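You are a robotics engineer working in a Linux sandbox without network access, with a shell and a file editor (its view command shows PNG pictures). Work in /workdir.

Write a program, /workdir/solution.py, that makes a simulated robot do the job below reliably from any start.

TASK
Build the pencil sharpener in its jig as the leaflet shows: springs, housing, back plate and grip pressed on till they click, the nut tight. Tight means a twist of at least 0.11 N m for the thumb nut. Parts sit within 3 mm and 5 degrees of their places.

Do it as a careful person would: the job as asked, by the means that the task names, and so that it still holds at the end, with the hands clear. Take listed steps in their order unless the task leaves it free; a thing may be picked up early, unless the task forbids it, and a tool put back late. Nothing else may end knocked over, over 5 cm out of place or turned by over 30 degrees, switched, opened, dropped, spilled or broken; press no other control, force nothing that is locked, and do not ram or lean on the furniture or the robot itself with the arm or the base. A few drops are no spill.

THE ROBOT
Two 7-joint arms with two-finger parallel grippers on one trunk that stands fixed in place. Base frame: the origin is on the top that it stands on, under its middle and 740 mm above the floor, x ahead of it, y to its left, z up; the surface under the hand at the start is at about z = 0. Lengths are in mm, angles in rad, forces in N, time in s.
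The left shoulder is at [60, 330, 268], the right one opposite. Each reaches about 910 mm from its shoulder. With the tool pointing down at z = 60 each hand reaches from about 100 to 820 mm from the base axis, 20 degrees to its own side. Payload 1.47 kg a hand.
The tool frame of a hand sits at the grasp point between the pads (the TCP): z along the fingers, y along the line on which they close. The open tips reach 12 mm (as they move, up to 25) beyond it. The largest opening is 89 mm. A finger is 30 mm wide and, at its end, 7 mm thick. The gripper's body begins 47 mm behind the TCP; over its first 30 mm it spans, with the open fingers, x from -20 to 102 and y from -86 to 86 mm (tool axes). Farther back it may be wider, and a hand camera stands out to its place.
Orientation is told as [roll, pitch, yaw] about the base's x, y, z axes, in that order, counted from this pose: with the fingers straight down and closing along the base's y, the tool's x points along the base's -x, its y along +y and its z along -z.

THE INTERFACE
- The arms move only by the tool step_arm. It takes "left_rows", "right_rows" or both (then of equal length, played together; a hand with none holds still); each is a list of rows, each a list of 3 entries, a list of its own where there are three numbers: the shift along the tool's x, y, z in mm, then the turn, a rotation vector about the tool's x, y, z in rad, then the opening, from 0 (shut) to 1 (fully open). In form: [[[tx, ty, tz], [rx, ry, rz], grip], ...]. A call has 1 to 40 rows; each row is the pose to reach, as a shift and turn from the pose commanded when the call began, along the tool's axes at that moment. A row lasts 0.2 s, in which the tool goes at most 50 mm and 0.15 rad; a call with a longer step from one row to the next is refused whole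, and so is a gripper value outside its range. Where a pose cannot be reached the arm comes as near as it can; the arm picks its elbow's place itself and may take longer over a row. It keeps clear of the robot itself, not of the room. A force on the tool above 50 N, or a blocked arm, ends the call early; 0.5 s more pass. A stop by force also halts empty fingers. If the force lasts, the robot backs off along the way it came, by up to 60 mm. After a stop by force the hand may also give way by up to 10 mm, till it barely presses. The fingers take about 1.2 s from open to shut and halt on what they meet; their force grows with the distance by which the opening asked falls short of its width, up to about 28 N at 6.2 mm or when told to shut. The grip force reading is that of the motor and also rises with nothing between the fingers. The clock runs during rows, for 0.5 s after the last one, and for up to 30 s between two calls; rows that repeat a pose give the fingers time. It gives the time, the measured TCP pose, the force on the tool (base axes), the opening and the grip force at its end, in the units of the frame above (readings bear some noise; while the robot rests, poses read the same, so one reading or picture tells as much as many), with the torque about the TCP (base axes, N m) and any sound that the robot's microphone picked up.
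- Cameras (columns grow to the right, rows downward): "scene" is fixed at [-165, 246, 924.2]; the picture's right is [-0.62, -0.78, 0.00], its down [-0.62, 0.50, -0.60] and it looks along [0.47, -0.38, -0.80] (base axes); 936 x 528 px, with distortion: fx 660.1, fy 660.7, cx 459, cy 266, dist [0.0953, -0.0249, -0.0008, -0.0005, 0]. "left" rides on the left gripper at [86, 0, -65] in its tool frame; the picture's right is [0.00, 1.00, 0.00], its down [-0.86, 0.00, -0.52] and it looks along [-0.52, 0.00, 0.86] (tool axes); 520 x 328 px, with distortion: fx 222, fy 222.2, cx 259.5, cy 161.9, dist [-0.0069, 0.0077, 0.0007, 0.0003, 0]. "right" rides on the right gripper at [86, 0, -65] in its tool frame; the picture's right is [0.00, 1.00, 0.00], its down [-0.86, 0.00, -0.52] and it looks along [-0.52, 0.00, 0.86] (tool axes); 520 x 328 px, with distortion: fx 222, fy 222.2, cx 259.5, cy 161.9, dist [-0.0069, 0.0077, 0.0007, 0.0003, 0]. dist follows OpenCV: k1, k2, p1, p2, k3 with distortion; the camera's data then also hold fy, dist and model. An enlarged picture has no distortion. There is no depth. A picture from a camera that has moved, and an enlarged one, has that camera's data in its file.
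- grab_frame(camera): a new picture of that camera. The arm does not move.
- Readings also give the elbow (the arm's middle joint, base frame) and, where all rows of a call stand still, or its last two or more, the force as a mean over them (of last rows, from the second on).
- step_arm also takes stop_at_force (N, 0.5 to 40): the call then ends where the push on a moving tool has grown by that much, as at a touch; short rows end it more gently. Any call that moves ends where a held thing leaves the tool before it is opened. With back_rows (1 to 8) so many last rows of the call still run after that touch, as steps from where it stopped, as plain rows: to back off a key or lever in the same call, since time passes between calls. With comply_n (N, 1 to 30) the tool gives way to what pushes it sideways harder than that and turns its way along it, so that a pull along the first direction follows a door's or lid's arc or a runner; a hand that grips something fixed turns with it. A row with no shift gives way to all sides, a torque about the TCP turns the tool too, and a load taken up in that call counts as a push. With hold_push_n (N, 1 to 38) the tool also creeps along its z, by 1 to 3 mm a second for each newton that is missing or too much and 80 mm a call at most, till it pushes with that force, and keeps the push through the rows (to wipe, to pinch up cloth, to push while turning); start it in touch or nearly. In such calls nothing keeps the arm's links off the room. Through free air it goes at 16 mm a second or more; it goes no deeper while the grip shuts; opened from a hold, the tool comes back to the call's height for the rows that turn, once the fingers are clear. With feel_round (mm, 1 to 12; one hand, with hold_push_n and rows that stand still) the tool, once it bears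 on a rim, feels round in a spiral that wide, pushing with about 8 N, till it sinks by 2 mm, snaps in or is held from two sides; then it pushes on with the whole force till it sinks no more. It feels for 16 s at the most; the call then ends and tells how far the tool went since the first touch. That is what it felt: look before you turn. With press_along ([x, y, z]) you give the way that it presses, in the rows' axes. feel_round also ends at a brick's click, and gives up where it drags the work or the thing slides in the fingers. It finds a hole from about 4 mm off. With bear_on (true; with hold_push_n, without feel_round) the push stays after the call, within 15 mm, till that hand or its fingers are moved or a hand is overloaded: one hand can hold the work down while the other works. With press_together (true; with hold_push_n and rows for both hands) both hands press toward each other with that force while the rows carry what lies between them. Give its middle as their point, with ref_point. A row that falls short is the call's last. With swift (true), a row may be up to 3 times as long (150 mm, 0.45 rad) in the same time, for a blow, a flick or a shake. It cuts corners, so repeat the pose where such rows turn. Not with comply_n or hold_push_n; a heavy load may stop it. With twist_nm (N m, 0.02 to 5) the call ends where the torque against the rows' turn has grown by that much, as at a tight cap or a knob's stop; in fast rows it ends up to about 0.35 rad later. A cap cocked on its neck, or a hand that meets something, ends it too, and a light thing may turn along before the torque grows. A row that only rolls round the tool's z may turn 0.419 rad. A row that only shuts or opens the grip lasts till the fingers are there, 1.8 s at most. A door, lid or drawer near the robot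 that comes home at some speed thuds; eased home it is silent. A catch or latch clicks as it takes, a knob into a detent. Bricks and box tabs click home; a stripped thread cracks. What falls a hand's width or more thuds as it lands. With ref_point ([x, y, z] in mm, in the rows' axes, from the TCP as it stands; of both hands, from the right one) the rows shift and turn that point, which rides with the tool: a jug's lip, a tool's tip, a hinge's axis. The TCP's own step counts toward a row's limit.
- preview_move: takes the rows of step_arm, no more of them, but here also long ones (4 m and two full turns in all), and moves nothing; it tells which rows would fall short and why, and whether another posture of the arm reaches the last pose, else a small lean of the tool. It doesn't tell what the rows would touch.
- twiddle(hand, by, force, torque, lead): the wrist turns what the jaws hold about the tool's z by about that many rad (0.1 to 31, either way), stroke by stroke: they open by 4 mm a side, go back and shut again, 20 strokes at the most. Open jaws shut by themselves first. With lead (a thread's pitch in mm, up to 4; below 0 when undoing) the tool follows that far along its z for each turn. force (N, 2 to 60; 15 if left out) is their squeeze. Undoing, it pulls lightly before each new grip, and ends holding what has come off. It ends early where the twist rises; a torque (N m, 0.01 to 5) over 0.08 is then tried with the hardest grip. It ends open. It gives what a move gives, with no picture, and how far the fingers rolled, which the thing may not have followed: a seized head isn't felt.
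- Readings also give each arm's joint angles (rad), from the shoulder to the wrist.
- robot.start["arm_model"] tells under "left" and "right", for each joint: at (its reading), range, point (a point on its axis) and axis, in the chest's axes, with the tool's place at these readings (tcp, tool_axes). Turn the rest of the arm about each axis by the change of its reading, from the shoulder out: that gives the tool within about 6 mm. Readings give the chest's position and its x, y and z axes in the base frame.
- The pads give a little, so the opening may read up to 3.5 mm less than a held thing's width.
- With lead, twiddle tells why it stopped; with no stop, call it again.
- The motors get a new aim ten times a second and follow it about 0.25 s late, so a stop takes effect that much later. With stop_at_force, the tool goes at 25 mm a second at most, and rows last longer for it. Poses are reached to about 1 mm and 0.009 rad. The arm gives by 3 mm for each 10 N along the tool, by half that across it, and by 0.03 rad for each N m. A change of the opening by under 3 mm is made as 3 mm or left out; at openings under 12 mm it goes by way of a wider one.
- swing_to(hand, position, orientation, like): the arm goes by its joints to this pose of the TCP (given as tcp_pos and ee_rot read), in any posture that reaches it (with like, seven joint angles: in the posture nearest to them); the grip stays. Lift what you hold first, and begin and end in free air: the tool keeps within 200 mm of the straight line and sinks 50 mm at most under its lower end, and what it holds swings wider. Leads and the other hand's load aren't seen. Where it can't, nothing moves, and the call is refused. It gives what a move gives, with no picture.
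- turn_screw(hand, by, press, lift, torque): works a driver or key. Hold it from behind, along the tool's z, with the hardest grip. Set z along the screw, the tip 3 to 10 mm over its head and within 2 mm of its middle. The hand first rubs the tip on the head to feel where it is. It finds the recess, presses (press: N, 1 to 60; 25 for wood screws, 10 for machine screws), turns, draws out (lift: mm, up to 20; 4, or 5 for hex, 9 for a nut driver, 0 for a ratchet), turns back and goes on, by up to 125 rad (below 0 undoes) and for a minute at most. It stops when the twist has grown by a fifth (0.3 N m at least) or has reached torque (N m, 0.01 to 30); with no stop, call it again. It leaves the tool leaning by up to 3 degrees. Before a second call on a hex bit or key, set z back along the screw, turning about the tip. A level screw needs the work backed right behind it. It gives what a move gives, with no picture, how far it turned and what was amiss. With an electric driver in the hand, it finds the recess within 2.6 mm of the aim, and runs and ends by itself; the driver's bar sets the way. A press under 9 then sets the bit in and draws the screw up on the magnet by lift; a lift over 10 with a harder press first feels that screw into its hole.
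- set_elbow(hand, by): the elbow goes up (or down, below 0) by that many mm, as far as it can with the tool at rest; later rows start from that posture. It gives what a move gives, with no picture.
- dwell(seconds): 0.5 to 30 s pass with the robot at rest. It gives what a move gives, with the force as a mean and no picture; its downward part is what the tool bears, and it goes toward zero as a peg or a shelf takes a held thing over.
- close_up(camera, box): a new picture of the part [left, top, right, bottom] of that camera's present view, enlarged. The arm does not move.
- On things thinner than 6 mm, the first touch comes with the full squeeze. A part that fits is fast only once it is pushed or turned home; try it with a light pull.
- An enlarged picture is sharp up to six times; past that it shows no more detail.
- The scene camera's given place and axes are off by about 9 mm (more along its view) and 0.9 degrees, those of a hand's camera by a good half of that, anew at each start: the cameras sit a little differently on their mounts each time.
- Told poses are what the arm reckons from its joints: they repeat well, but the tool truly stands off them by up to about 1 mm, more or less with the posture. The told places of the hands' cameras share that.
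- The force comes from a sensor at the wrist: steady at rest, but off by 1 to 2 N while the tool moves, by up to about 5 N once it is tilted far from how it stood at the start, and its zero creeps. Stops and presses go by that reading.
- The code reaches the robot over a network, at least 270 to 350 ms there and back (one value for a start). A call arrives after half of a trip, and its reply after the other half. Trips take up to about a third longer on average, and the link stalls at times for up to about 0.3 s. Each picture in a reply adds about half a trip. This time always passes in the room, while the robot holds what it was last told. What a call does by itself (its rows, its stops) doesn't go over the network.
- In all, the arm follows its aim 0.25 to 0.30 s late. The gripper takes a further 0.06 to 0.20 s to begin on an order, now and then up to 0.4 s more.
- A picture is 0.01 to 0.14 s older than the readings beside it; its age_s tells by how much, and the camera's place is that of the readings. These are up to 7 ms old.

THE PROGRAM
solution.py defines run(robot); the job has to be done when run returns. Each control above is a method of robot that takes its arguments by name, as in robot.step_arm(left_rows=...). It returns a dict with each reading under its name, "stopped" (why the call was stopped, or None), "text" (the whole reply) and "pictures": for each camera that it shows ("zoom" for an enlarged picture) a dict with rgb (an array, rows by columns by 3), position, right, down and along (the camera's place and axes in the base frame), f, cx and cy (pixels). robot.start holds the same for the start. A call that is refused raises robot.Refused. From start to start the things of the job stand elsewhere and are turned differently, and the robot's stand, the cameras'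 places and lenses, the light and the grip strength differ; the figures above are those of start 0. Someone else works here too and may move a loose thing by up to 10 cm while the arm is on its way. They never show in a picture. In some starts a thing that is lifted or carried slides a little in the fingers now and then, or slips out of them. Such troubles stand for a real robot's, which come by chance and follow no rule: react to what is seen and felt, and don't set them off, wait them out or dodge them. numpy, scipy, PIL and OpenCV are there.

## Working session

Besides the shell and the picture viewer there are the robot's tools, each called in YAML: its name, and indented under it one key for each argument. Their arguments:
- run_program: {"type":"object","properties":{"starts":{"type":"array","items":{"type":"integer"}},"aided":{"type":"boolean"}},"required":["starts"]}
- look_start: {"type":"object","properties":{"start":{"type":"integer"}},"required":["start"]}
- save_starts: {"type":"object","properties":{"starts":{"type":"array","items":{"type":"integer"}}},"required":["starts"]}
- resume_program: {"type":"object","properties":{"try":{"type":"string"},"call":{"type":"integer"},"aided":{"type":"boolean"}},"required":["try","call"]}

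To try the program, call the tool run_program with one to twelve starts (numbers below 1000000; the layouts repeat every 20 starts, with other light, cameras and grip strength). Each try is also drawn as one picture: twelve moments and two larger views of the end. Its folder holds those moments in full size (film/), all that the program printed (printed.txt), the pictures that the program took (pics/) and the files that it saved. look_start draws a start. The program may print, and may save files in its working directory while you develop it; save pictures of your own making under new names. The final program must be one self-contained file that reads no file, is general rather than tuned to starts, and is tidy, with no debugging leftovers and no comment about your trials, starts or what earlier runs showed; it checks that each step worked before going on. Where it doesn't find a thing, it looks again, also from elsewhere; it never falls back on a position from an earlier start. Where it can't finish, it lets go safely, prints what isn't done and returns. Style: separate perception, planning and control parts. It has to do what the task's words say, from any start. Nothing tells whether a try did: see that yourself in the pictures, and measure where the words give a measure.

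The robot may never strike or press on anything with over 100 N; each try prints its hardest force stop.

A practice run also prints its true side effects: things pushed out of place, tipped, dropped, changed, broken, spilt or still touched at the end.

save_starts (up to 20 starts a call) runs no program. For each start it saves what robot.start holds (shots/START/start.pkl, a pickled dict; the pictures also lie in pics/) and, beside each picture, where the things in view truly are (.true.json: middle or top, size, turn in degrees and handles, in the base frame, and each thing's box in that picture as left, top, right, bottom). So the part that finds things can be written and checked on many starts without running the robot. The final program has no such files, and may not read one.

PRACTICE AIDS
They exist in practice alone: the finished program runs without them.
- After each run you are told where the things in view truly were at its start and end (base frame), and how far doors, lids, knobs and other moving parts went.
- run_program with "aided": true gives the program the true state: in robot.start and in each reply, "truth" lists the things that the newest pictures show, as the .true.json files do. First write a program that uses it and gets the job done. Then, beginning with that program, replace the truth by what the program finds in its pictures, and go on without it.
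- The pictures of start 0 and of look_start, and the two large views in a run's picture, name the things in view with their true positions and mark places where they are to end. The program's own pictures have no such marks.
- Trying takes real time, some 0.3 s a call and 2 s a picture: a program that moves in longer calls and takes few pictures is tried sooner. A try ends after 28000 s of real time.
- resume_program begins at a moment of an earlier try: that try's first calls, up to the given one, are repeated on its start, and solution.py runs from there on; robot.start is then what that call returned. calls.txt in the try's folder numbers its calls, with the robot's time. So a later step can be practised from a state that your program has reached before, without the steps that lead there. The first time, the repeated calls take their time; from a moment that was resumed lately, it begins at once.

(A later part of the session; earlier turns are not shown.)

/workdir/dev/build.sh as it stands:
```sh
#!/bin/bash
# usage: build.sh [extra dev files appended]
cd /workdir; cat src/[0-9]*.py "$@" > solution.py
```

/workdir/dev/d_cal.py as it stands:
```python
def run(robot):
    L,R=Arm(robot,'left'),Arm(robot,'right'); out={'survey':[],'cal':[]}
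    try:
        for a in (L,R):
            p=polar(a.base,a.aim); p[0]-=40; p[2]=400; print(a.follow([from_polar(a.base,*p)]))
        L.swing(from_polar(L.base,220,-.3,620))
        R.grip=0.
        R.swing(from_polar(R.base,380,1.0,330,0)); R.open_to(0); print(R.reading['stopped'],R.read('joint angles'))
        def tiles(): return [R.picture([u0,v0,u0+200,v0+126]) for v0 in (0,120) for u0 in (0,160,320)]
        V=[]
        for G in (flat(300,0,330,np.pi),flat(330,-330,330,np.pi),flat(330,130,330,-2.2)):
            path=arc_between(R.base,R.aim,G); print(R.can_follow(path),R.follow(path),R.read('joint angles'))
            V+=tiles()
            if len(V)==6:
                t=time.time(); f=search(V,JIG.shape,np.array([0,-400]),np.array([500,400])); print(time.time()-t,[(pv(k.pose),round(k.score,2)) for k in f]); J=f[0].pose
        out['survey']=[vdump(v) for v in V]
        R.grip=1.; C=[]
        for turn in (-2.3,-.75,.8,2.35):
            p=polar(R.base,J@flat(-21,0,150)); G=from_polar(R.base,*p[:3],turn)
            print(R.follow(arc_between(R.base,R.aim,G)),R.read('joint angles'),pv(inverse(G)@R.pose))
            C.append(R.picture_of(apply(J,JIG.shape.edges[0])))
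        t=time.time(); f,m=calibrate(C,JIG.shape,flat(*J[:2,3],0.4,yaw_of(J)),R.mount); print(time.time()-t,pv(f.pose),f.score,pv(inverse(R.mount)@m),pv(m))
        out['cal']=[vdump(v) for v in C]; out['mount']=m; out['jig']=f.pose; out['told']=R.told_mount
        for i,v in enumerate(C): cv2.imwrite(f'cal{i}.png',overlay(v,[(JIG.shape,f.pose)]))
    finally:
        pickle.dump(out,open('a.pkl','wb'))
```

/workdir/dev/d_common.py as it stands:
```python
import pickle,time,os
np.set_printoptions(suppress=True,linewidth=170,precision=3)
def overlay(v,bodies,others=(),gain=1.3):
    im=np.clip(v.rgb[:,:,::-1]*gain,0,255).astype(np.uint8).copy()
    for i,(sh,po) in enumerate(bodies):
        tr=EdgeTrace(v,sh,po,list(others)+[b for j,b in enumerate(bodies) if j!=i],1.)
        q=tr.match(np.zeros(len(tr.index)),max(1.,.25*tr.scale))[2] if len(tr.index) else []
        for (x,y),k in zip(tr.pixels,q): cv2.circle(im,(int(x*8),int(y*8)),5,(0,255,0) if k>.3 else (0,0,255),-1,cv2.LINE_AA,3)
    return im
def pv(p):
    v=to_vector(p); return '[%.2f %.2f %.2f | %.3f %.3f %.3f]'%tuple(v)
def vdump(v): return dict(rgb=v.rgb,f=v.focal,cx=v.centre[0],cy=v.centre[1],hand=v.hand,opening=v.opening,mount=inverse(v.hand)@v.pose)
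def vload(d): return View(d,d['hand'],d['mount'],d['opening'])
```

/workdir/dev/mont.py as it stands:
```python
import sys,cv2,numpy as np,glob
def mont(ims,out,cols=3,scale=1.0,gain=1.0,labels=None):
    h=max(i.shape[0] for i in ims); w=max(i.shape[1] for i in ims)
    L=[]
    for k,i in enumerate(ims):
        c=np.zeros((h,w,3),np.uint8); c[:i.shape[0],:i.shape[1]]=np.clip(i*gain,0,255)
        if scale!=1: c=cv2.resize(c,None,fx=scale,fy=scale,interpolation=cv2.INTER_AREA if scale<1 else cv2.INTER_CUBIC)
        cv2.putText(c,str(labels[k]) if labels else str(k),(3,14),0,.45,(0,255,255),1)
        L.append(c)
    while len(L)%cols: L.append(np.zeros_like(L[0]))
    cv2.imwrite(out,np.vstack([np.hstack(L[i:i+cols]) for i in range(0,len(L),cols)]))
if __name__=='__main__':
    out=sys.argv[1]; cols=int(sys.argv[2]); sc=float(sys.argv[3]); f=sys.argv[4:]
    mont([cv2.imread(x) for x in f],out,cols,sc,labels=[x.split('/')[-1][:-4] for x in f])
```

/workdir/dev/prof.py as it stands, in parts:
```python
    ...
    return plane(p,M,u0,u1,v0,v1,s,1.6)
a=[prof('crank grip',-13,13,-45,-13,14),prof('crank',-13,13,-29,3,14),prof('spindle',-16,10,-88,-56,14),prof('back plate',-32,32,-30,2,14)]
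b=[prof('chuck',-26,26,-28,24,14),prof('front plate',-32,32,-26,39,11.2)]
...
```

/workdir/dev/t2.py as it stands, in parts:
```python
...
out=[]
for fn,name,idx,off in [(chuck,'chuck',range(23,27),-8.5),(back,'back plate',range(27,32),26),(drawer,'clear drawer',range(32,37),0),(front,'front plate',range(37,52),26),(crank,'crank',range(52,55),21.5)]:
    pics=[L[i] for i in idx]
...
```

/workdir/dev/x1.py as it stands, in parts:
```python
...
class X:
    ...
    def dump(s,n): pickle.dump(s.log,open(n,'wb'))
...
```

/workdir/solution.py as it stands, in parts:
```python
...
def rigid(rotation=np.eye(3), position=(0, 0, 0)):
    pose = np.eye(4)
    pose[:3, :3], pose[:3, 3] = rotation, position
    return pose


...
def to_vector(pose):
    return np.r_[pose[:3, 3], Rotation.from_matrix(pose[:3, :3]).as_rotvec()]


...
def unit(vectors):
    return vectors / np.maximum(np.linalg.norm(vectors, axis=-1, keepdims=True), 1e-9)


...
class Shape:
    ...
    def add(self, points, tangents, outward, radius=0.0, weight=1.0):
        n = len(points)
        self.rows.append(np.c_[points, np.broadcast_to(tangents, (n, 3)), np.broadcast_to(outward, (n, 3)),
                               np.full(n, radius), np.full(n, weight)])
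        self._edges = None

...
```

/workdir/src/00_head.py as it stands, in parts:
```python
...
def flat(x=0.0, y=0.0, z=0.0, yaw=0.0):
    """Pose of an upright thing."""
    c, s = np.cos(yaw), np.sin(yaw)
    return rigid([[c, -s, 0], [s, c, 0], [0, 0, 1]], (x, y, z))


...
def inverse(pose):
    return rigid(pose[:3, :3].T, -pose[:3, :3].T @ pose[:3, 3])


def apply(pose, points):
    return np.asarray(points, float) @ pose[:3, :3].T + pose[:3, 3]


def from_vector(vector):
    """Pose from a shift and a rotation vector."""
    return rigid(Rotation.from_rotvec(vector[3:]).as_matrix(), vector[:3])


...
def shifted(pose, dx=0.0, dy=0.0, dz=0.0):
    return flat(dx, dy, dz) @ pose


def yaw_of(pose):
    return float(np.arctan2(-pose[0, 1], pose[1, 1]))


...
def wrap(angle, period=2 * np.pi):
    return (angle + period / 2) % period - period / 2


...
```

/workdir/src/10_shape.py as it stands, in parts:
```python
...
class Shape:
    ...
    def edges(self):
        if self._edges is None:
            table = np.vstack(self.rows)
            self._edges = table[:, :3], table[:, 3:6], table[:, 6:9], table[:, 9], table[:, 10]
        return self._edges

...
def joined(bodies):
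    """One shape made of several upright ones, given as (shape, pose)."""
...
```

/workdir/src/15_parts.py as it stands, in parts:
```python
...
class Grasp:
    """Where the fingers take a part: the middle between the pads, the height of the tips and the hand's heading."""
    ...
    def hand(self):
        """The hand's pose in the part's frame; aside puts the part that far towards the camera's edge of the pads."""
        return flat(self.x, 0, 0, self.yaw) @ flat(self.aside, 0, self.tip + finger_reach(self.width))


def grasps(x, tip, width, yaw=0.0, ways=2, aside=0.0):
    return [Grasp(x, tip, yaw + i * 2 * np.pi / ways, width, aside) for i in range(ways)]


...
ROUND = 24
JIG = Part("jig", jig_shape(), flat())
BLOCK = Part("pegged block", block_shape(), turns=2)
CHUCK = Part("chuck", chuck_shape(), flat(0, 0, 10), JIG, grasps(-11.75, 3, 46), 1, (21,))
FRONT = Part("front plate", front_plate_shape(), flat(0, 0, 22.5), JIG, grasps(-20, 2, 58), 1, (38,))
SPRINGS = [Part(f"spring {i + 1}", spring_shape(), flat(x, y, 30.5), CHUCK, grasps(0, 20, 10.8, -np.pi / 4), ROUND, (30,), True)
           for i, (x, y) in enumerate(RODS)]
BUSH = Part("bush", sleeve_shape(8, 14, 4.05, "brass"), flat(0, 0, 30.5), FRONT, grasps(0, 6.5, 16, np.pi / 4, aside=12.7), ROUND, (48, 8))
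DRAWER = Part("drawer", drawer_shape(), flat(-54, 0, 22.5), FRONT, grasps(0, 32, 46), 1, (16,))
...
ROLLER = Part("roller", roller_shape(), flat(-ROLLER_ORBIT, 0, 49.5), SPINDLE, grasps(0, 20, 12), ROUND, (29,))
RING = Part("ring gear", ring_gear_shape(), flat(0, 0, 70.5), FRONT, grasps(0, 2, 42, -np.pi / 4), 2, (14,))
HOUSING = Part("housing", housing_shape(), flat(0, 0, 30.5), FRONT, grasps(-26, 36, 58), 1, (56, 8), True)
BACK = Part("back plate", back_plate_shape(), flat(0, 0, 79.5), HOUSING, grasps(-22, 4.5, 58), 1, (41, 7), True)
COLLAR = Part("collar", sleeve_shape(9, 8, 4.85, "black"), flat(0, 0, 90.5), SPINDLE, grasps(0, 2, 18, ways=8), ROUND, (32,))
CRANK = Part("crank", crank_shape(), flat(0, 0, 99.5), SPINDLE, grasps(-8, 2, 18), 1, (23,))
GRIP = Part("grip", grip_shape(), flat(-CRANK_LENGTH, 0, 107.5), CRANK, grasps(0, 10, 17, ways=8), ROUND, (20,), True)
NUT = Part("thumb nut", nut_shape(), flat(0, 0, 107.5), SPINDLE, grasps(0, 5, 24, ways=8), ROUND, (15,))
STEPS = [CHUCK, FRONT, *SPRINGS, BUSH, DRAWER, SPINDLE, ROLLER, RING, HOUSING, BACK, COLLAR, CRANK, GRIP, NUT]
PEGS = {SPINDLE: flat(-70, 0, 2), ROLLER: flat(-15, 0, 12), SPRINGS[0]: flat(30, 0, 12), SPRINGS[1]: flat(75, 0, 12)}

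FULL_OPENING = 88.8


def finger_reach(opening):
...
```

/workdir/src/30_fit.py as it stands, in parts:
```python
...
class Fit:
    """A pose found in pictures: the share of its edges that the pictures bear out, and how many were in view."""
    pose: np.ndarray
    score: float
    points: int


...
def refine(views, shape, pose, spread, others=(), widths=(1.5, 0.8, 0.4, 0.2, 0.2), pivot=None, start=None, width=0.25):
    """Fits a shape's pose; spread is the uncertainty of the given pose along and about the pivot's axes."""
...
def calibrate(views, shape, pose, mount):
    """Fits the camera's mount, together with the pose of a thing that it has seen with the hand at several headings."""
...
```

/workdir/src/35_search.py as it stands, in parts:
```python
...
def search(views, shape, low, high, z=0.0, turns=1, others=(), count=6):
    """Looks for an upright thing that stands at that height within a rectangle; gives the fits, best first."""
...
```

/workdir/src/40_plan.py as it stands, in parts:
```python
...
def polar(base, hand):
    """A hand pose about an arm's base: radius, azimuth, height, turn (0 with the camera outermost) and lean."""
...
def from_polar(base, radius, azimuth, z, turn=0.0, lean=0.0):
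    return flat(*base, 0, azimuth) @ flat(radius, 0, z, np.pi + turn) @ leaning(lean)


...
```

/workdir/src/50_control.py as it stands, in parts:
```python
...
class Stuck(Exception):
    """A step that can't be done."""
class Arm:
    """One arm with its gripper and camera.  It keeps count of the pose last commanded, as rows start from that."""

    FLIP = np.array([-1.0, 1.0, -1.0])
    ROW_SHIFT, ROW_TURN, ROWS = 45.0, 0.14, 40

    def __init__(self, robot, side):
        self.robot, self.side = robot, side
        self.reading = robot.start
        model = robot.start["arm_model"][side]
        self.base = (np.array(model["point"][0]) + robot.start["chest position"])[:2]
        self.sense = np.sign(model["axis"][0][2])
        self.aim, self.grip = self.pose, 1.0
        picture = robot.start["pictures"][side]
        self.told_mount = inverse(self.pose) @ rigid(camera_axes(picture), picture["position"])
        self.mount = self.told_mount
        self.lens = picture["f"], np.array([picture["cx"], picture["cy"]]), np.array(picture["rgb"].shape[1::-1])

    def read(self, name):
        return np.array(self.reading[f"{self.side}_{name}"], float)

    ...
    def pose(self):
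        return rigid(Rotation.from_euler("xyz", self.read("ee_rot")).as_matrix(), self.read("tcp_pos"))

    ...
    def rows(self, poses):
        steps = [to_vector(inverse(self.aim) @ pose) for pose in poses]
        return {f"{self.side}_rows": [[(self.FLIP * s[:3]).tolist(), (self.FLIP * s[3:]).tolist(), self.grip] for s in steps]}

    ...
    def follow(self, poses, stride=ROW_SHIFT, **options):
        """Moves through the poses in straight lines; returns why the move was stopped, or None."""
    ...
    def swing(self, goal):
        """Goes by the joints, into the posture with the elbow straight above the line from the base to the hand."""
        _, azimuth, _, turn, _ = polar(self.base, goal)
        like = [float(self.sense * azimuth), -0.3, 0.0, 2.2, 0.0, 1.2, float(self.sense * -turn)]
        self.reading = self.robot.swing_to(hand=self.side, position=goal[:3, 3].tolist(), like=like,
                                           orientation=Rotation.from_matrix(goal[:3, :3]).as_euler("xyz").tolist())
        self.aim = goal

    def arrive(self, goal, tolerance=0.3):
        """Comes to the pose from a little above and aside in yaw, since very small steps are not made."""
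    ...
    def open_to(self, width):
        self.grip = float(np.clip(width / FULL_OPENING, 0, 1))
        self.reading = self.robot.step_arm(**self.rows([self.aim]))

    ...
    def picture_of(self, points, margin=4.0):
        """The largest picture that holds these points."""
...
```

View /workdir/pics/m.png

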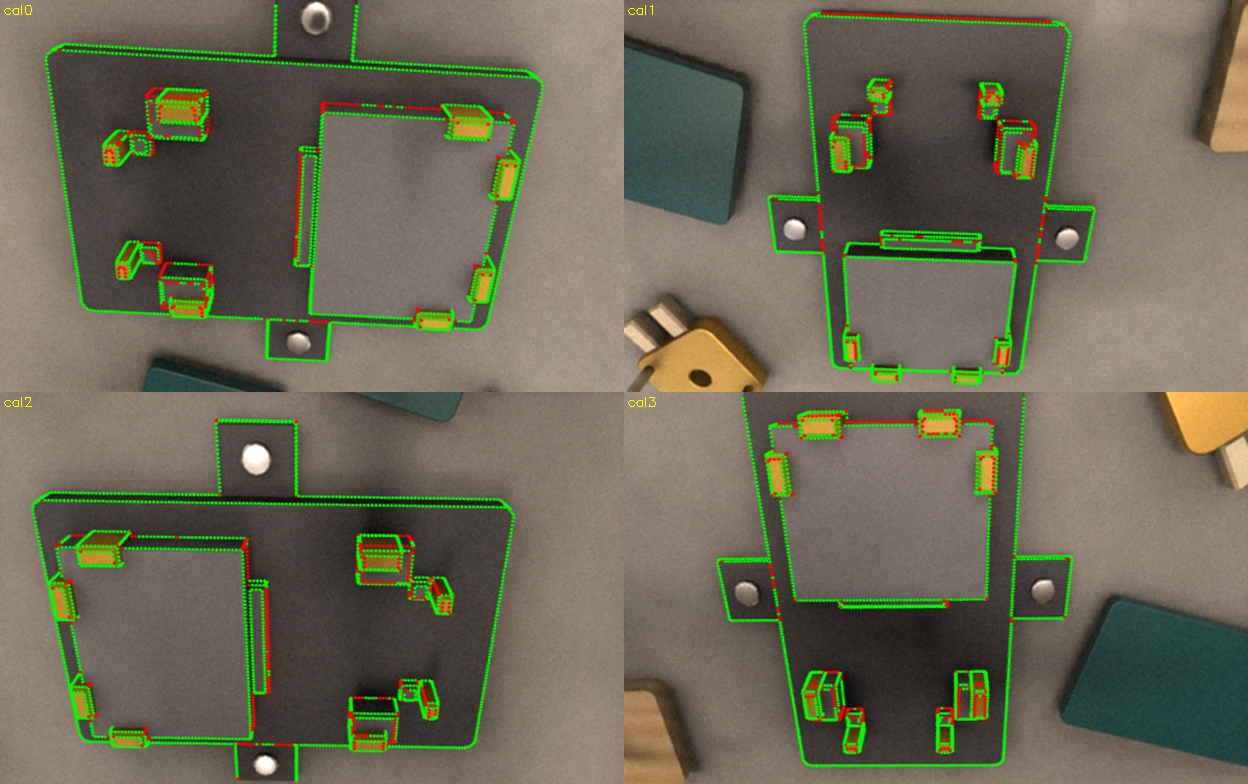

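```bash
cd /workdir
cat > dev/d_mech.py <<'E'
ALL=[JIG,BLOCK]+STEPS; BY={p.name:p for p in ALL}
class Count:
    def __init__(s,r,n): s.r=r; s.n=n; s.start=r.start; s.Refused=r.Refused; s.truth={}; s.note(r.start)
    def note(s,rep):
        for t in rep.get('truth',[]): s.truth[t['name']+(str(np.round(t['centre'])) if 'spring' in t['name'] else '')]=t
    def __getattr__(s,k):
        def f(**a):
            s.n+=1; rep=getattr(s.r,k)(**a); s.note(rep); s.last=rep
            ex={q:v for q,v in rep.items() if not q.startswith(('left_','right_','chest')) and q not in('text','time_s','pictures','truth','stopped')}
            if rep.get('stopped') or any(ex.values()): print('   #',s.n,k,str(rep.get('stopped'))[:150],ex)
            return rep
        return f
def from_truth(t,dyaw=0,off=0,z=0): return flat(*t['centre'][:2],z+.4,np.radians(t['yaw'])+dyaw)@flat(off)
def state(R): return 'z %.2f F %s w %.1f'%(R.pose[2,3],R.read('ft_force'),R.opening)
class M:
    def __init__(s,robot,S=None):
        s.r=robot; s.k=0
        if S is None: s.L,s.R=Arm(robot,'left'),Arm(robot,'right'); s.P={}; s.done=[]
        else:
            for n in 'LR':
                a=Arm.__new__(Arm); a.__dict__.update(S[n]); a.robot=robot; setattr(s,n,a)
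            s.P={BY[n]:p for n,p in S['P'].items()}; s.done=[BY[n] for n in S['done']]; s.held=S.get('held'); s.g=S.get('g')
    def save(s,tag):
        s.R.reading=s.r.dwell(seconds=.5)
        S={n:{k:v for k,v in getattr(s,n).__dict__.items() if k!='robot'} for n in 'LR'}
        S.update(P={p.name:v for p,v in s.P.items()},done=[p.name for p in s.done],n=s.r.n,held=getattr(s,'held',None),g=getattr(s,'g',None))
        pickle.dump(S,open('st_%.1f.pkl'%s.R.reading['time_s'],'wb')); print('== saved',tag,'call',s.r.n,'t',s.R.reading['time_s'])
    def shot(s,tag,views,bodies,others=()):
        for v in views:
            s.k+=1; cv2.imwrite(f'o{s.k:03d}_{tag}.png'.replace(' ','_'),overlay(v,bodies,others))
        pickle.dump(dict(views=[vdump(v) for v in views],P={p.name:v for p,v in s.P.items()},poses=[b[1] for b in bodies]),open(f'v{s.k:03d}_{tag}.pkl'.replace(' ','_'),'wb'))
    def setup(s):
        L,R=s.L,s.R; T=s.r.truth
        for a in (L,R):
            p=polar(a.base,a.aim); p[0]-=40; p[2]=400; a.follow([from_polar(a.base,*p)])
        L.swing(from_polar(L.base,220,-.3,620)); R.swing(flat(300,-60,330,np.pi))
        J=flat(296,-119,.4,0); C=[]
        for turn in (-2.3,-.75,.8,2.35):
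            p=polar(R.base,J@flat(-21,0,150)); R.swing(from_polar(R.base,*p[:3],turn)); print(R.read('joint angles'))
            C.append(R.picture_of(apply(J,JIG.shape.edges[0])))
        R.mount=R.mount@from_vector([10,0,4,0,0,0])
        for v in C: v.pose=v.hand@R.mount
        f,R.mount=calibrate(C,JIG.shape,J,R.mount); print(pv(f.pose),f.score,pv(inverse(R.told_mount)@R.mount))
        P=s.P; P[JIG]=f.pose; P[BLOCK]=from_truth(T['pegged block'])
        for p,o in PEGS.items(): P[p]=P[BLOCK]@o
        h=np.pi/2
        for p,n,a,o in [(CHUCK,'chuck',h,-8.5),(FRONT,'front plate',h,26),(BUSH,'bush',0,0),(DRAWER,'clear drawer',h,0),(RING,'ring gear',h,0),(HOUSING,'housing',h,26),(BACK,'back plate',h,26),(COLLAR,'collar',0,0),(CRANK,'crank',h,21.5),(GRIP,'crank grip',0,0)]: P[p]=from_truth(T[n],a,o)
        P[NUT]=flat(127,-483,.4)
        s.save('setup')
    def others(s,*ex): return [(p.shape,v) for p,v in s.P.items() if p not in ex]
    def near(s,pose,*ex): return [b for b in s.others(*ex) if np.linalg.norm(b[1][:2,3]-pose[:2,3])<180]
    def go(s,G,z=200):
        R=s.R
        if R.aim[2,3]<z-1: R.follow([shifted(R.aim,dz=z-R.aim[2,3])])
        R.swing(shifted(G,dz=max(0,z-G[2,3])))
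    def pick(s,part,gi=None):
        R=s.R; P=s.P; J=P[JIG]
        opts=[(abs(polar(R.base,P[part]@flat(yaw=a)@g.hand())[3])+.5*abs(polar(R.base,J@part.seat@g.hand())[3]),a,i) for i,g in enumerate(part.grasps) for a in np.arange(part.turns)*2*np.pi/part.turns if gi in(None,i)]
        if part in PEGS and part.turns>1: opts=[o for o in opts if abs(wrap(yaw_of(P[part]@flat(yaw=o[1])@part.grasps[o[2]].hand())-yaw_of(P[BLOCK]),np.pi))<.14]
        _,a,i=min(opts); g=s.g=part.grasps[i]; P[part]=P[part]@flat(yaw=a); top=part.shape.edges[0][:,2].max()
        rnd=part.turns==ROUND
        s.go(P[part]@g.hand()); R.open_to(min(g.width+14,88.8)); R.follow([shifted(P[part]@g.hand(),dz=max(top-g.tip,0)+25)])
        v=[R.picture_of(apply(P[part],part.shape.edges[0]),12)]
        z=P[part][2,3]-(0.4 if part not in PEGS else P[BLOCK][2,3]+PEGS[part][2,3])
        F=search(v,part.shape,P[part][:2,3]-130,P[part][:2,3]+130,P[part][2,3],part.turns,s.near(P[part],part),3) if part not in PEGS else []
        f=refine(v,part.shape,P[part],(3,3,.2,1e-4,1e-4,1e-4 if rnd else .05),s.near(P[part],part),(2.5,1.5,.8,.4,.2,.2))
        print(part.name,'look',pv(inverse(P[part])@f.pose),round(f.score,2),[(pv(inverse(P[part])@k.pose),round(k.score,2)) for k in F[:2]])
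        if F and F[0].score>f.score+.2:
            f=refine(v,part.shape,F[0].pose if not rnd else flat(*F[0].pose[:3,3],yaw_of(P[part])),(1,1,.2,1e-4,1e-4,1e-4 if rnd else .05),s.near(P[part],part))
        P[part]=f.pose; s.shot(part.name+' look',v,[(part.shape,f.pose)],s.near(f.pose,part))
        if f.score<.3: raise Stuck('not seen')
        H=P[part]@g.hand(); R.follow([shifted(H,dz=max(top-g.tip,0)+8)]); R.follow([H],stop_at_force=6)
        print(' at grasp',pv(inverse(H)@R.pose),state(R))
        R.open_to(0); R.follow([R.aim]); v=[R.picture_of(apply(P[part],part.shape.edges[0]))]
        f=refine(v,part.shape,P[part],(1,1,.1,1e-4,1e-4,1e-4 if rnd else .03),s.near(P[part],part))
        s.held=inverse(v[0].hand)@f.pose; print(' shut',state(R),'in hand',pv(s.held@g.hand()),round(f.score,2)); s.shot(part.name+' shut',v,[(part.shape,f.pose)],s.near(f.pose,part))
        del P[part]
        R.follow([shifted(R.aim,dz=30)],stride=10); print(' lifted',state(R))
    def line_up(s,part,h):
        R=s.R; P=s.P; base=part.base; rnd=part.turns==ROUND
        def target():
            T=P[base]@inverse(base.seat)@part.seat
            if base.turns==ROUND: T=flat(*T[:3,3],yaw_of(P[JIG]@part.seat))
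            return T
        G=shifted(target(),dz=h)@inverse(s.held)
        if part is ROLLER: R.follow([shifted(G,dz=45)@flat(3*np.cos(s.g.yaw+np.pi)),G@flat(3*np.cos(s.g.yaw+np.pi))])
        else: R.follow([G],stop_at_force=6 if R.aim[2,3]-G[2,3]<60 else None) if R.aim[2,3]-G[2,3]<60 else R.follow([G])
        mine=R.pose@s.held; whole=joined([(p.shape,inverse(P[JIG])@P[p]) for p in [JIG]+s.done])
        V=[R.picture_of(apply(P[JIG],JIG.shape.edges[0])),R.picture_of(np.r_[apply(mine,part.shape.edges[0]),apply(target(),part.shape.edges[0])],2)]
        t=time.time()
        f=refine(V,part.shape,mine,(1,1,.3,.003,.01,1e-4 if rnd else .02),[(whole,P[JIG])]); mine=f.pose
        new=inverse(V[0].hand)@mine; print(' halt',h,'held change',pv(inverse(s.held)@new),round(f.score,2),f.points); s.held=new
        f=refine(V,whole,P[JIG],(.7,.7,.5,.001,.001,.003),[(part.shape,mine)],(.8,.4,.2,.2)); D=f.pose@inverse(P[JIG]); print('   jig',pv(inverse(P[JIG])@f.pose),round(f.score,2),f.points)
        for p in [JIG]+s.done: P[p]=D@P[p]
        if base is not JIG:
            f=refine(V,base.shape,P[base],(.5,.5,.1,1e-4,1e-4,1e-4 if base.turns==ROUND else .03),[(part.shape,mine)]+[(p.shape,P[p]) for p in [JIG]+s.done if p is not base],(.8,.4,.2,.2))
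            print('   base',pv(inverse(P[base])@f.pose),round(f.score,2),f.points,'cpu %.1f'%(time.time()-t)); P[base]=f.pose
        s.shot(part.name+' halt',V,[(part.shape,mine)]+[(p.shape,P[p]) for p in [JIG]+s.done])
        s.T=target(); G=shifted(s.T,dz=h)@inverse(s.held); G=flat(*(shifted(s.T,dz=h)[:3,3]-flat(yaw=yaw_of(G))[:3,:3]@s.held[:3,3]),yaw_of(G))
        n=s.r.n; R.arrive(G); print('   arrive',s.r.n-n,pv(inverse(G)@R.pose)); s.G=shifted(G,dz=-h)
    def carry(s,part):
        s.go(s.P[JIG]@part.seat@inverse(s.held),z=150+s.held[2,3]*-1+10)
        for h in part.halts: s.line_up(part,h)
    def lower(s,d=-2.,force=5):
        R=s.R; R.follow([shifted(s.G,dz=d)],stop_at_force=force); print('   lower: above seat',pv(inverse(s.G)@R.pose),state(R))
    def release(s,part,gap=5):
        R=s.R; P=s.P; P[part]=R.pose@s.held; s.done.append(part)
        R.open_to(s.g.width+gap); R.follow([shifted(R.aim,dz=45)],stride=15); s.check(part)
    def check(s,part):
        R=s.R; P=s.P; v=[R.picture_of(apply(P[part],part.shape.edges[0]))]
        f=refine(v,part.shape,P[part],(1,1,.5,.005,.005,1e-4 if part.turns==ROUND else .03),s.near(P[part],part)); P[part]=f.pose
        print(' placed',pv(inverse(P[JIG]@part.seat)@f.pose),round(f.score,2),f.points,[(k,t['centre'],t['yaw'],t.get('tilt')) for k,t in s.r.truth.items() if part.name.split()[0] in k][-1:])
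        s.shot(part.name+' placed',v,[(part.shape,f.pose)],s.near(f.pose,part))
def start(robot):
    t=robot.start['time_s']
    if t==0: m=M(Count(robot,0)); m.setup(); return m
    import glob
    S=pickle.load(open(sorted(glob.glob('/workdir/runs/*/st_%.1f.pkl'%t))[-1],'rb')); return M(Count(robot,S['n']),S)
E
cat > dev/d_run.py <<'E'
def run(robot):
    m=start(robot); R=m.R
    for part in (CHUCK,FRONT):
        m.pick(part); m.carry(part); m.lower(); m.release(part); m.save(part.name)
    part=SPRINGS[0]
    m.pick(part); m.carry(part); m.lower(-8,4); m.save('spring touch')
    for i in range(10):
        R.follow([shifted(R.aim,dz=-1.5)]*2); print('   push',pv(inverse(m.G)@R.pose),state(R),m.r.last['text'][-200:] if i==0 else '')
        if R.read('ft_force')[2]>28: break
    m.release(part); m.save('spring')
E
dev/build.sh dev/d_common.py dev/d_mech.py dev/d_run.py
```

```text
(no output)
```

run_program:
  starts: [0]
  aided: true

```text
start 0: the program crashed; ended at 63 s after 36 calls; force stops 0; side effects: none; picture: runs/017_start0/film.png
truly, at the start (base frame, mm): chuck middle [200.0, -7.0, 23.0], turned -58.0 degrees; front plate middle [379.0, 164.0, 29.0], turned -106.0 degrees; bush middle [273.0, -282.0, 7.0], turned -95.0 degrees; spindle middle [336.0, -254.0, 44.0], turned -87.0 degrees; fluted roller middle [338.0, -306.0, 26.0], turned -87.0 degrees; ring gear middle [260.0, -343.0, 4.0], turned -83.0 degrees; clear drawer middle [203.0, 78.0, 27.0], turned -80.0 degrees; collar middle [144.0, -174.0, 4.0], turned -107.0 degrees; crank middle [219.0, -442.0, 12.0], turned -128.0 degrees; feed spring middle [341.0, -351.0, 27.0], turned -87.0 degrees; feed spring middle [343.0, -396.0, 27.0], turned -87.0 degrees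; housing middle [225.0, 265.0, 26.0], turned -102.0 degrees; back plate middle [314.0, 9.0, 6.0], turned -16.0 degrees; crank grip middle [378.0, -509.0, 13.0], turned -99.0 degrees; leaflet middle [540.0, -252.0, 133.0], turned -76.0 degrees; pegged block middle [339.0, -321.0, 12.0], turned -87.0 degrees
truly, at the end (base frame, mm): chuck middle [304.0, -120.0, 33.0], turned -90.0 degrees; front plate middle [379.0, 164.0, 29.0], turned -106.0 degrees; bush middle [273.0, -282.0, 7.0], turned -95.0 degrees; spindle middle [336.0, -254.0, 44.0], turned -87.0 degrees; ring gear middle [260.0, -343.0, 4.0], turned -83.0 degrees; clear drawer middle [203.0, 78.0, 27.0], turned -80.0 degrees; collar middle [144.0, -174.0, 4.0], turned -107.0 degrees; crank middle [219.0, -442.0, 12.0], turned -128.0 degrees; feed spring middle [341.0, -351.0, 27.0], turned -87.0 degrees; feed spring middle [343.0, -396.0, 27.0], turned -87.0 degrees; housing middle [225.0, 265.0, 26.0], turned -102.0 degrees; back plate middle [314.0, 9.0, 6.0], turned -16.0 degrees; crank grip middle [378.0, -509.0, 13.0], turned -99.0 degrees; pegged block middle [339.0, -321.0, 12.0], turned -87.0 degrees; leaflet middle [540.0, -252.0, 133.0], turned -76.0 degrees
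m None {"right joints allow a turn about the tool's z of": [2.443, -3.665]}
   # 22 step_arm None {"right joints allow a turn about the tool's z of": [2.443, -3.665]}
 shut z 26.20 F [-0.1  0.1  0.2] w 46.1 in hand [0.18 -0.06 -0.19 | -0.002 -0.003 0.030] 0.7
   # 24 step_arm None {"right joints allow a turn about the tool's z of": [2.443, -3.665]}
 lifted z 55.70 F [-0.1  0.  -0.9] w 46.1
   # 25 step_arm None {"right joints allow a turn about the tool's z of": [3.316, -4.538]}
   # 27 step_arm None {"right joints allow a turn about the tool's z of": [3.142, -3.84]}
 halt 21 held change [0.69 -0.10 0.34 | 0.001 -0.005 -0.010] 0.7 1039
   jig [0.45 -0.54 -0.06 | -0.001 -0.001 -0.000] 0.64 1885
   # 30 step_arm None {"right joints allow a turn about the tool's z of": [3.142, -3.84]}
   # 31 step_arm None {"right joints allow a turn about the tool's z of": [3.142, -3.84]}
   arrive 2 [0.09 -0.02 0.54 | 0.003 -0.003 0.001]
   # 32 step_arm stopped in row 1 (right hand): the force on the tool changed by as much as was asked; the commanded pose now lies on the row's line, as far along as t {"right joints allow a turn about the tool's z of": [3.142, -3.84], 'stopped in row 1 (right hand)': "the force on the tool changed by as much as was asked; the commanded pose now lies on the row's line, as far along as the tool got"}
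   lower: above seat [0.09 -0.02 -0.06 | 0.003 -0.002 0.001] z 36.30 F [-0.3  0.   0.1] w 46.1
   # 33 step_arm None {"right joints allow a turn about the tool's z of": [3.142, -3.84]}
   # 34 step_arm None {"right joints allow a turn about the tool's z of": [3.142, -4.538]}
 placed [-1.01 0.16 -0.46 | -0.002 0.001 0.012] 0.67 567 [('chuck', [304.0, -120.0, 33.0], -90.0, 0)]
Traceback (most recent call last):
  File "solution.py", line 1090, in run
    m.pick(part); m.carry(part); m.lower(); m.release(part); m.save(part.name)
                                                             ~~~~~~^^^^^^^^^^^
  File "solution.py", line 995, in save
    pickle.dump(S,open('st_%.1f.pkl'%s.R.reading['time_s'],'wb')); print('== saved',tag,'call',s.r.n,'t',s.R.reading['time_s'])
    ~~~~~~~~~~~^^^^^^^^^^^^^^^^^^^^^^^^^^^^^^^^^^^^^^^^^^^^^^^^^^
_pickle.PicklingError: Can't pickle <class '<run_path>.Grasp'>: import of module '<run_path>' failed
```

```bash
cd /workdir; grep -v 'joints allow' runs/017_start0/printed.txt | head -14; python3 dev/mont.py pics/m.png 3 1 runs/017_start0/o*.png
python3 - <<'E'
s=open('/workdir/dev/d_mech.py').read()
s=s.replace("""q.startswith(('left_','right_','chest'))""","""q.startswith(('left','right','chest','stopped'))""").replace("str(rep.get('stopped'))[:150]","str(rep.get('stopped')).replace('the force on the tool changed by as much as was asked; the commanded pose now lies on the row','touch')[:60]")
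s=s.replace("g=getattr(s,'g',None))","g=s.g.__dict__ if getattr(s,'g',None) else None)").replace("s.g=S.get('g')","s.g=Grasp(**S['g']) if S.get('g') else None")
open('/workdir/dev/d_mech.py','w').write(s)
E
```

```text
[ 0.298 -0.539  0.482  2.724  0.298  0.93   2.066]
[ 0.3   -0.541  0.478  2.724  0.297  0.929  0.511]
[ 0.885 -0.487 -0.112  2.733 -0.063  0.895 -0.754]
[ 1.155 -0.518 -0.384  2.728 -0.236  0.915 -2.162]
[296.20 -119.52 0.40 | 0.002 -0.000 0.026] 0.6820816101241061 [8.84 0.04 4.01 | -0.003 0.005 -0.027]
== saved setup call 13 t 26.1
chuck look [0.45 0.56 -0.59 | 0.000 0.000 0.039] 0.71 [('[0.42 0.56 -0.66 | -0.000 -0.000 -3.103]', 0.73), ('[0.40 0.59 -0.65 | -0.000 -0.000 1.606]', 0.47)]
 at grasp [0.02 -0.25 0.36 | 0.002 0.003 0.001] z 26.30 F [-0.3  0.1  0. ] w 60.1
 shut z 26.20 F [-0.1  0.1  0.2] w 46.1 in hand [0.18 -0.06 -0.19 | -0.002 -0.003 0.030] 0.7
 lifted z 55.70 F [-0.1  0.  -0.9] w 46.1
 halt 21 held change [0.69 -0.10 0.34 | 0.001 -0.005 -0.010] 0.7 1039
   jig [0.45 -0.54 -0.06 | -0.001 -0.001 -0.000] 0.64 1885
   arrive 2 [0.09 -0.02 0.54 | 0.003 -0.003 0.001]
   lower: above seat [0.09 -0.02 -0.06 | 0.003 -0.002 0.001] z 36.30 F [-0.3  0.   0.1] w 46.1
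```

View /workdir/pics/m.png

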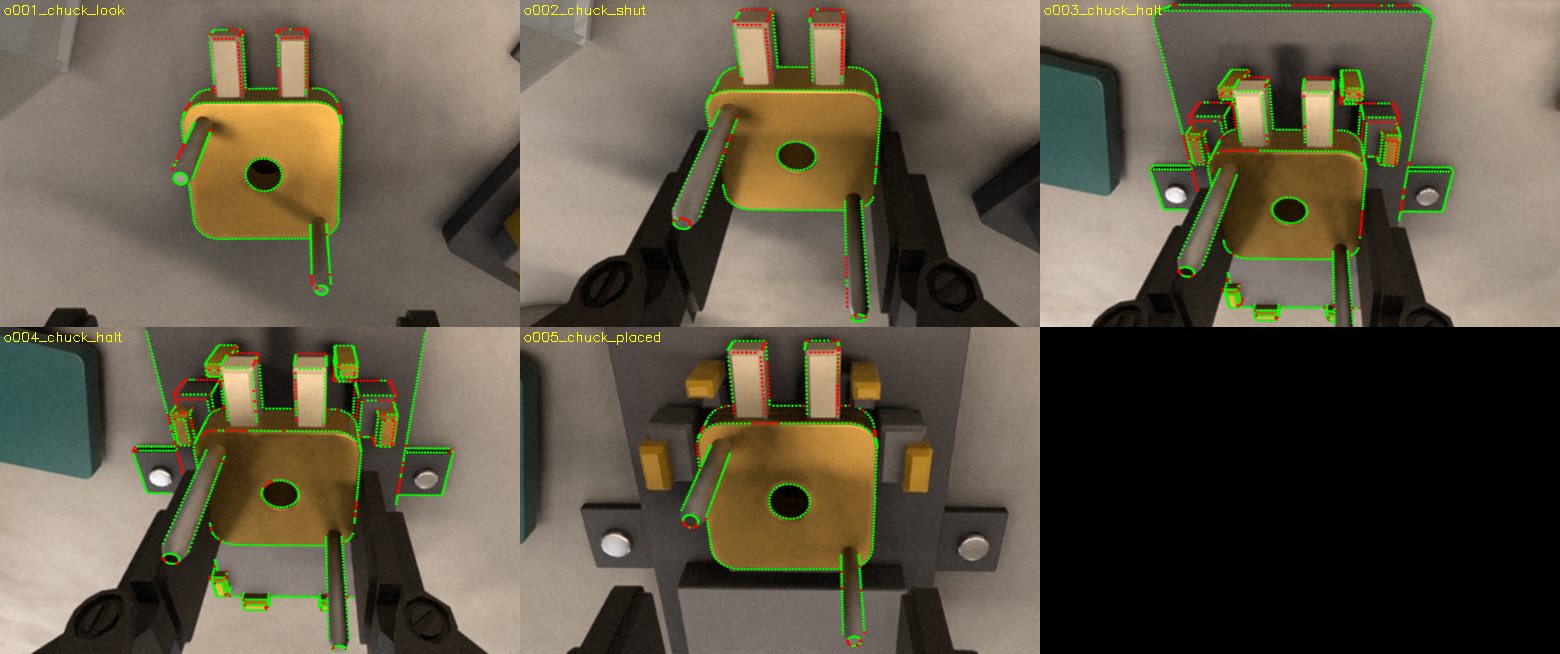

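```bash
cd /workdir; python3 - <<'E'
s=open('src/40_plan.py').read()
s+='''class Kinematics:
    """An arm's joints.  The arm is always kept with its elbow straight above the line from its base to its wrist."""

    FREE = [0, 1, 3, 4, 5, 6]

    def __init__(self, model, chest):
        self.rest, self.limits = np.array(model["at"]), np.array(model["range"])
        self.points, self.axes = np.add(model["point"], chest), unit(np.array(model["axis"]))
        self.hand = rigid(Rotation.from_matrix(np.transpose(model["tool_axes"]) * TOOL_AXES).as_matrix(), np.add(model["tcp"], chest))
        self.base = self.points[0, :2]

    def chain(self, angles):
        """The hand's pose, and each joint's place and axis."""
        pose, points, axes = np.eye(4), [], []
        for point, axis, turn in zip(self.points, self.axes, Rotation.from_rotvec(self.axes * np.c_[angles - self.rest]).as_matrix()):
            points.append(apply(pose, point))
            axes.append(pose[:3, :3] @ axis)
            pose = pose @ rigid(turn, point - turn @ point)
        return pose @ self.hand, np.array(points), np.array(axes)

    def solve(self, goal):
        """The joint angles for a hand pose, or None."""
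        _, azimuth, _, turn, _ = polar(self.base, goal)
        angles = np.array([azimuth * np.sign(self.axes[0, 2]), 0.0, 0.0, 2.0, 0.0, 1.15, 0.0])
        angles[6] = turn * np.sign(self.chain(angles)[2][6, 2])
        for _ in range(25):
            pose, points, axes = self.chain(angles)
            miss = np.r_[goal[:3, 3] - pose[:3, 3], 300 * to_vector(goal @ inverse(pose))[3:]]
            if np.abs(miss).max() < 0.2:
                angles[6] = wrap(angles[6])
                inside = (angles > self.limits[:, 0] + 0.02) & (angles < self.limits[:, 1] - 0.02)
                return angles if inside.all() else None
            jacobian = np.c_[np.cross(axes, pose[:3, 3] - points), 300 * axes][self.FREE].T
            step = jacobian.T @ np.linalg.solve(jacobian @ jacobian.T + 100 * np.eye(6), miss)
            angles[self.FREE] += step / max(1.0, 2 * np.abs(step).max())
        return None


'''
open('src/40_plan.py','w').write(s)
s=open('src/15_parts.py').read()
s=s.replace("FULL_OPENING = 88.8\n","FULL_OPENING = 88.8\nTOOL_AXES = np.array([-1.0, 1.0, -1.0])\n")
open('src/15_parts.py','w').write(s)
s=open('src/50_control.py').read()
s=s.replace("    FLIP = np.array([-1.0, 1.0, -1.0])\n","").replace("self.FLIP","TOOL_AXES")
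a=s.index('        model = robot.start["arm_model"][side]'); b=s.index("        self.aim, self.grip")
s=s[:a]+'''        self.joints = Kinematics(robot.start["arm_model"][side], robot.start["chest position"])
        self.base = self.joints.base
'''+s[b:]
a=s.index('        _, azimuth, _, turn, _ = polar(self.base, goal)'); b=s.index("        self.reading = self.robot.swing_to")
s=s[:a]+"        like = self.joints.solve(goal).tolist()\n"+s[b:]
open('src/50_control.py','w').write(s)
s=open('dev/d_mech.py').read()
s=s.replace("a.__dict__.update(S[n]); a.robot=robot;","a.__dict__.update(S[n]); a.robot=robot; a.joints=Kinematics(*S['kin'+n]);").replace("if k!='robot'} for n in 'LR'}","if k not in('robot','joints')} for n in 'LR'}; S.update(s.kin)")
s=s.replace("s.P={}; s.done=[]","s.P={}; s.done=[]; s.kin={'kin'+n[0].upper():(robot.start['arm_model'][n],robot.start['chest position']) for n in('left','right')}").replace("s.held=S.get('held');","s.kin={k:S[k] for k in('kinL','kinR')}; s.held=S.get('held');")
s=s.replace("""        for turn in (-2.3,-.75,.8,2.35):
            p=polar(R.base,J@flat(-21,0,150)); R.swing(from_polar(R.base,*p[:3],turn)); print(R.read('joint angles'))
            C.append(R.picture_of(apply(J,JIG.shape.edges[0])))
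        R.mount=R.mount@from_vector([10,0,4,0,0,0])
        for v in C: v.pose=v.hand@R.mount
""","""        for side,turn in ((130,-.75),(-130,-.75),(0,-2.3),(0,-.75),(0,.8),(0,2.35)):
            p=polar(R.base,J@flat(-21,side,150)); R.swing(from_polar(R.base,*p[:3],turn)); print(R.read('joint angles'),pv(inverse(R.aim)@R.pose))
            C.append(R.picture_of(apply(J,JIG.shape.edges[0])))
        pickle.dump([vdump(v) for v in C],open('cal.pkl','wb'))
""")
open('dev/d_mech.py','w').write(s)
E
dev/build.sh dev/d_common.py dev/d_mech.py dev/d_run.py; python3 - <<'E'
exec(open('/workdir/solution.py').read())
st=pickle.load(open('/workdir/shots/0/start.pkl','rb'))
for side in('left','right'):
    K=Kinematics(st['arm_model'][side],st['chest position']); t=time.time()
    for a in [(330,.5,150,1.),(700,-.5,30,-2),(170,0,30,0),(96,0,30,0,.45),(220,-.3,620,0),(740,0,30,0),(700,0,200,0)]: print(side,a,K.solve(from_polar(K.base,*a)))
    print(time.time()-t)
for a,b in [((170,0,180),(330,1,180)),((650,1,180),(330,1,180)),((170,0,180),(650,1,180)),((330,0,180),(330,1,400))]:
    qa,qb=K.solve(from_polar(K.base,*a)),K.solve(from_polar(K.base,*b)); print([polar(K.base,K.chain(qa+(qb-qa)*u)[0])[[0,2]].round().tolist() for u in(.25,.5,.75)])
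E
```

```text
left (330, 0.5, 150, 1.0) [-0.5   -0.37   0.     2.647 -0.     0.864  1.   ]
left (700, -0.5, 30, -2) [ 0.5    1.077  0.     0.957 -0.     1.107 -2.   ]
left (170, 0, 30, 0) None
left (96, 0, 30, 0, 0.45) None
left (220, -0.3, 620, 0) [ 0.3   -0.291  0.     1.043 -0.     2.389 -0.   ]
left (740, 0, 30, 0) None
left (700, 0, 200, 0) [-0.     1.09   0.     0.445 -0.     1.606 -0.   ]
0.0157012939453125
right (330, 0.5, 150, 1.0) [ 0.5   -0.37   0.     2.647  0.     0.864 -1.   ]
right (700, -0.5, 30, -2) [-0.5    1.078  0.     0.956  0.     1.108  2.   ]
right (170, 0, 30, 0) None
right (96, 0, 30, 0, 0.45) None
right (220, -0.3, 620, 0) [-0.3   -0.291  0.     1.043  0.     2.389  0.   ]
right (740, 0, 30, 0) None
right (700, 0, 200, 0) [-0.     1.09   0.     0.446  0.     1.606  0.   ]
0.013036012649536133
[[204.0, 192.0], [243.0, 197.0], [286.0, 194.0]]
[[585.0, 210.0], [506.0, 221.0], [419.0, 211.0]]
[[267.0, 269.0], [399.0, 304.0], [537.0, 272.0]]
[[344.0, 234.0], [348.0, 289.0], [344.0, 345.0]]
```

run_program:
  starts: [0]
  aided: true

```text
start 0: the program ran to its end; ended at 153 s after 96 calls; force stops 0; side effects: none; picture: runs/018_start0/film.png
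truly, at the start (base frame, mm): chuck middle [200.0, -7.0, 23.0], turned -58.0 degrees; front plate middle [379.0, 164.0, 29.0], turned -106.0 degrees; bush middle [273.0, -282.0, 7.0], turned -95.0 degrees; spindle middle [336.0, -254.0, 44.0], turned -87.0 degrees; fluted roller middle [338.0, -306.0, 26.0], turned -87.0 degrees; ring gear middle [260.0, -343.0, 4.0], turned -83.0 degrees; clear drawer middle [203.0, 78.0, 27.0], turned -80.0 degrees; collar middle [144.0, -174.0, 4.0], turned -107.0 degrees; crank middle [219.0, -442.0, 12.0], turned -128.0 degrees; feed spring middle [341.0, -351.0, 27.0], turned -87.0 degrees; feed spring middle [343.0, -396.0, 27.0], turned -87.0 degrees; housing middle [225.0, 265.0, 26.0], turned -102.0 degrees; back plate middle [314.0, 9.0, 6.0], turned -16.0 degrees; crank grip middle [378.0, -509.0, 13.0], turned -99.0 degrees; leaflet middle [540.0, -252.0, 133.0], turned -76.0 degrees; pegged block middle [339.0, -321.0, 12.0], turned -87.0 degrees
truly, at the end (base frame, mm): chuck middle [305.0, -120.0, 33.0], turned -90.0 degrees; front plate middle [270.0, -119.0, 52.0], turned -90.0 degrees; bush middle [273.0, -282.0, 7.0], turned -95.0 degrees; spindle middle [336.0, -254.0, 44.0], turned -87.0 degrees; fluted roller middle [338.0, -306.0, 26.0], turned -87.0 degrees; ring gear middle [260.0, -343.0, 4.0], turned -83.0 degrees; clear drawer middle [203.0, 78.0, 27.0], turned -80.0 degrees; collar middle [144.0, -174.0, 4.0], turned -107.0 degrees; crank middle [219.0, -442.0, 12.0], turned -128.0 degrees; feed spring middle [313.0, -103.0, 46.0], turned -46.0 degrees; feed spring middle [343.0, -396.0, 27.0], turned -87.0 degrees; housing middle [225.0, 265.0, 26.0], turned -102.0 degrees; back plate middle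 [314.0, 9.0, 6.0], turned -16.0 degrees; crank grip middle [378.0, -509.0, 13.0], turned -99.0 degrees; pegged block middle [339.0, -321.0, 12.0], turned -87.0 degrees; leaflet middle [540.0, -252.0, 133.0], turned -76.0 degrees
F [-0.1  0.  -1. ] w 58.0
 halt 38 held change [-0.08 0.08 -0.11 | 0.003 -0.001 -0.002] 0.65 2064
   jig [0.06 0.10 -0.20 | -0.000 0.001 -0.002] 0.61 1821
   arrive 1 [-0.06 -0.04 -0.40 | 0.002 0.000 0.004]
   # 58 step_arm stopped in row 1 (right hand): touch's line, as far along as {}
   lower: above seat [0.24 0.26 -0.10 | 0.002 0.000 0.004] z 46.40 F [-0.4 -0.1  0.6] w 58.0
 placed [-0.31 -0.11 0.34 | -0.000 -0.001 0.007] 0.65 1453 [('front plate', [270.0, -120.0, 52.0], -90.0, 0)]
== saved front plate call 62 t 104.2
spring 1 look [0.67 -0.68 -0.10 | 0.000 0.000 0.000] 0.63 []
 at grasp [-0.14 0.82 -0.35 | 0.000 0.000 0.002] z 56.80 F [ 0.   0.  -0.2] w 25.2
 shut z 56.90 F [ 0.1  0.1 -0.1] w 10.8 in hand [0.42 0.01 0.23 | -0.000 -0.001 -0.003] 0.53
 lifted z 87.00 F [-0.1  0.  -0.4] w 10.8
 halt 30 held change [0.25 0.34 -0.36 | -0.000 -0.028 0.001] 0.57 354
   jig [-0.11 -0.14 -0.11 | -0.003 0.000 0.001] 0.58 3486
   base [0.19 0.46 0.02 | -0.000 0.000 -0.001] 0.63 304 cpu 0.6
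   arrive 2 [-0.17 -0.19 0.03 | -0.002 0.002 0.001]
   # 81 step_arm stopped in row 1 (right hand): touch's line, as far along as {}
   lower: above seat [-0.10 -0.68 2.23 | -0.002 0.002 0.001] z 77.10 F [-0.3 -0.2  0.6] w 10.8
== saved spring touch call 82 t 133.5
   push [-0.17 -0.75 2.23 | -0.002 0.002 0.001] z 77.10 F [-0.6 -0.6  2.3] w 10.8 
right_elbow: [64.9, -321.9, 565.9]
right joints allow a turn about the tool's z of: [1.571, -4.712]
chest position: [-0.0, -0.0, 268.0]
chest axes: [[1.0, 0.0, 0.0], [0.0, 1.0, 0.0], [0.0, 0.0, 1.0]]
   push [-0.24 -0.82 2.13 | -0.004 0.002 0.001] z 77.00 F [-1.3 -0.9  6.3] w 10.8 
   push [-0.04 -1.04 2.03 | -0.004 0.003 0.001] z 76.90 F [-0.7 -2.4  8.6] w 10.8 
   push [-0.46 -1.46 1.63 | -0.004 0.002 0.001] z 76.50 F [-2.8 -2.8 13.5] w 10.8 
   # 87 step_arm None {'heard': 'snap'}
   push [-0.46 -1.17 0.83 | -0.004 0.003 0.001] z 75.70 F [-1.8 -3.6 13.5] w 10.8 
   push [-0.47 -1.74 0.83 | -0.002 0.003 -0.000] z 75.70 F [-3.2 -5.3 18.6] w 10.8 
   push [-0.54 -1.81 1.03 | -0.004 0.003 -0.000] z 75.90 F [-3.4 -5.1 20.4] w 10.8 
   push [-0.61 -2.02 0.53 | -0.004 0.003 -0.000] z 75.40 F [-4.6 -6.3 24.3] w 10.8 
   push [-0.90 -2.30 -0.37 | -0.002 0.003 -0.000] z 74.50 F [-4.9 -6.4 25.4] w 10.8 
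   push [-0.97 -2.51 -0.37 | 0.000 0.003 -0.000] z 74.50 F [-6.5 -8.1 31. ] w 10.8 
 placed [0.57 0.11 -1.15 | -0.001 -0.028 0.010] 0.52 248 [('feed spring[ 314. -102.   46.]', [314.0, -102.0, 46.0], -45.0, 2)]
== saved spring call 96 t 153.1
```

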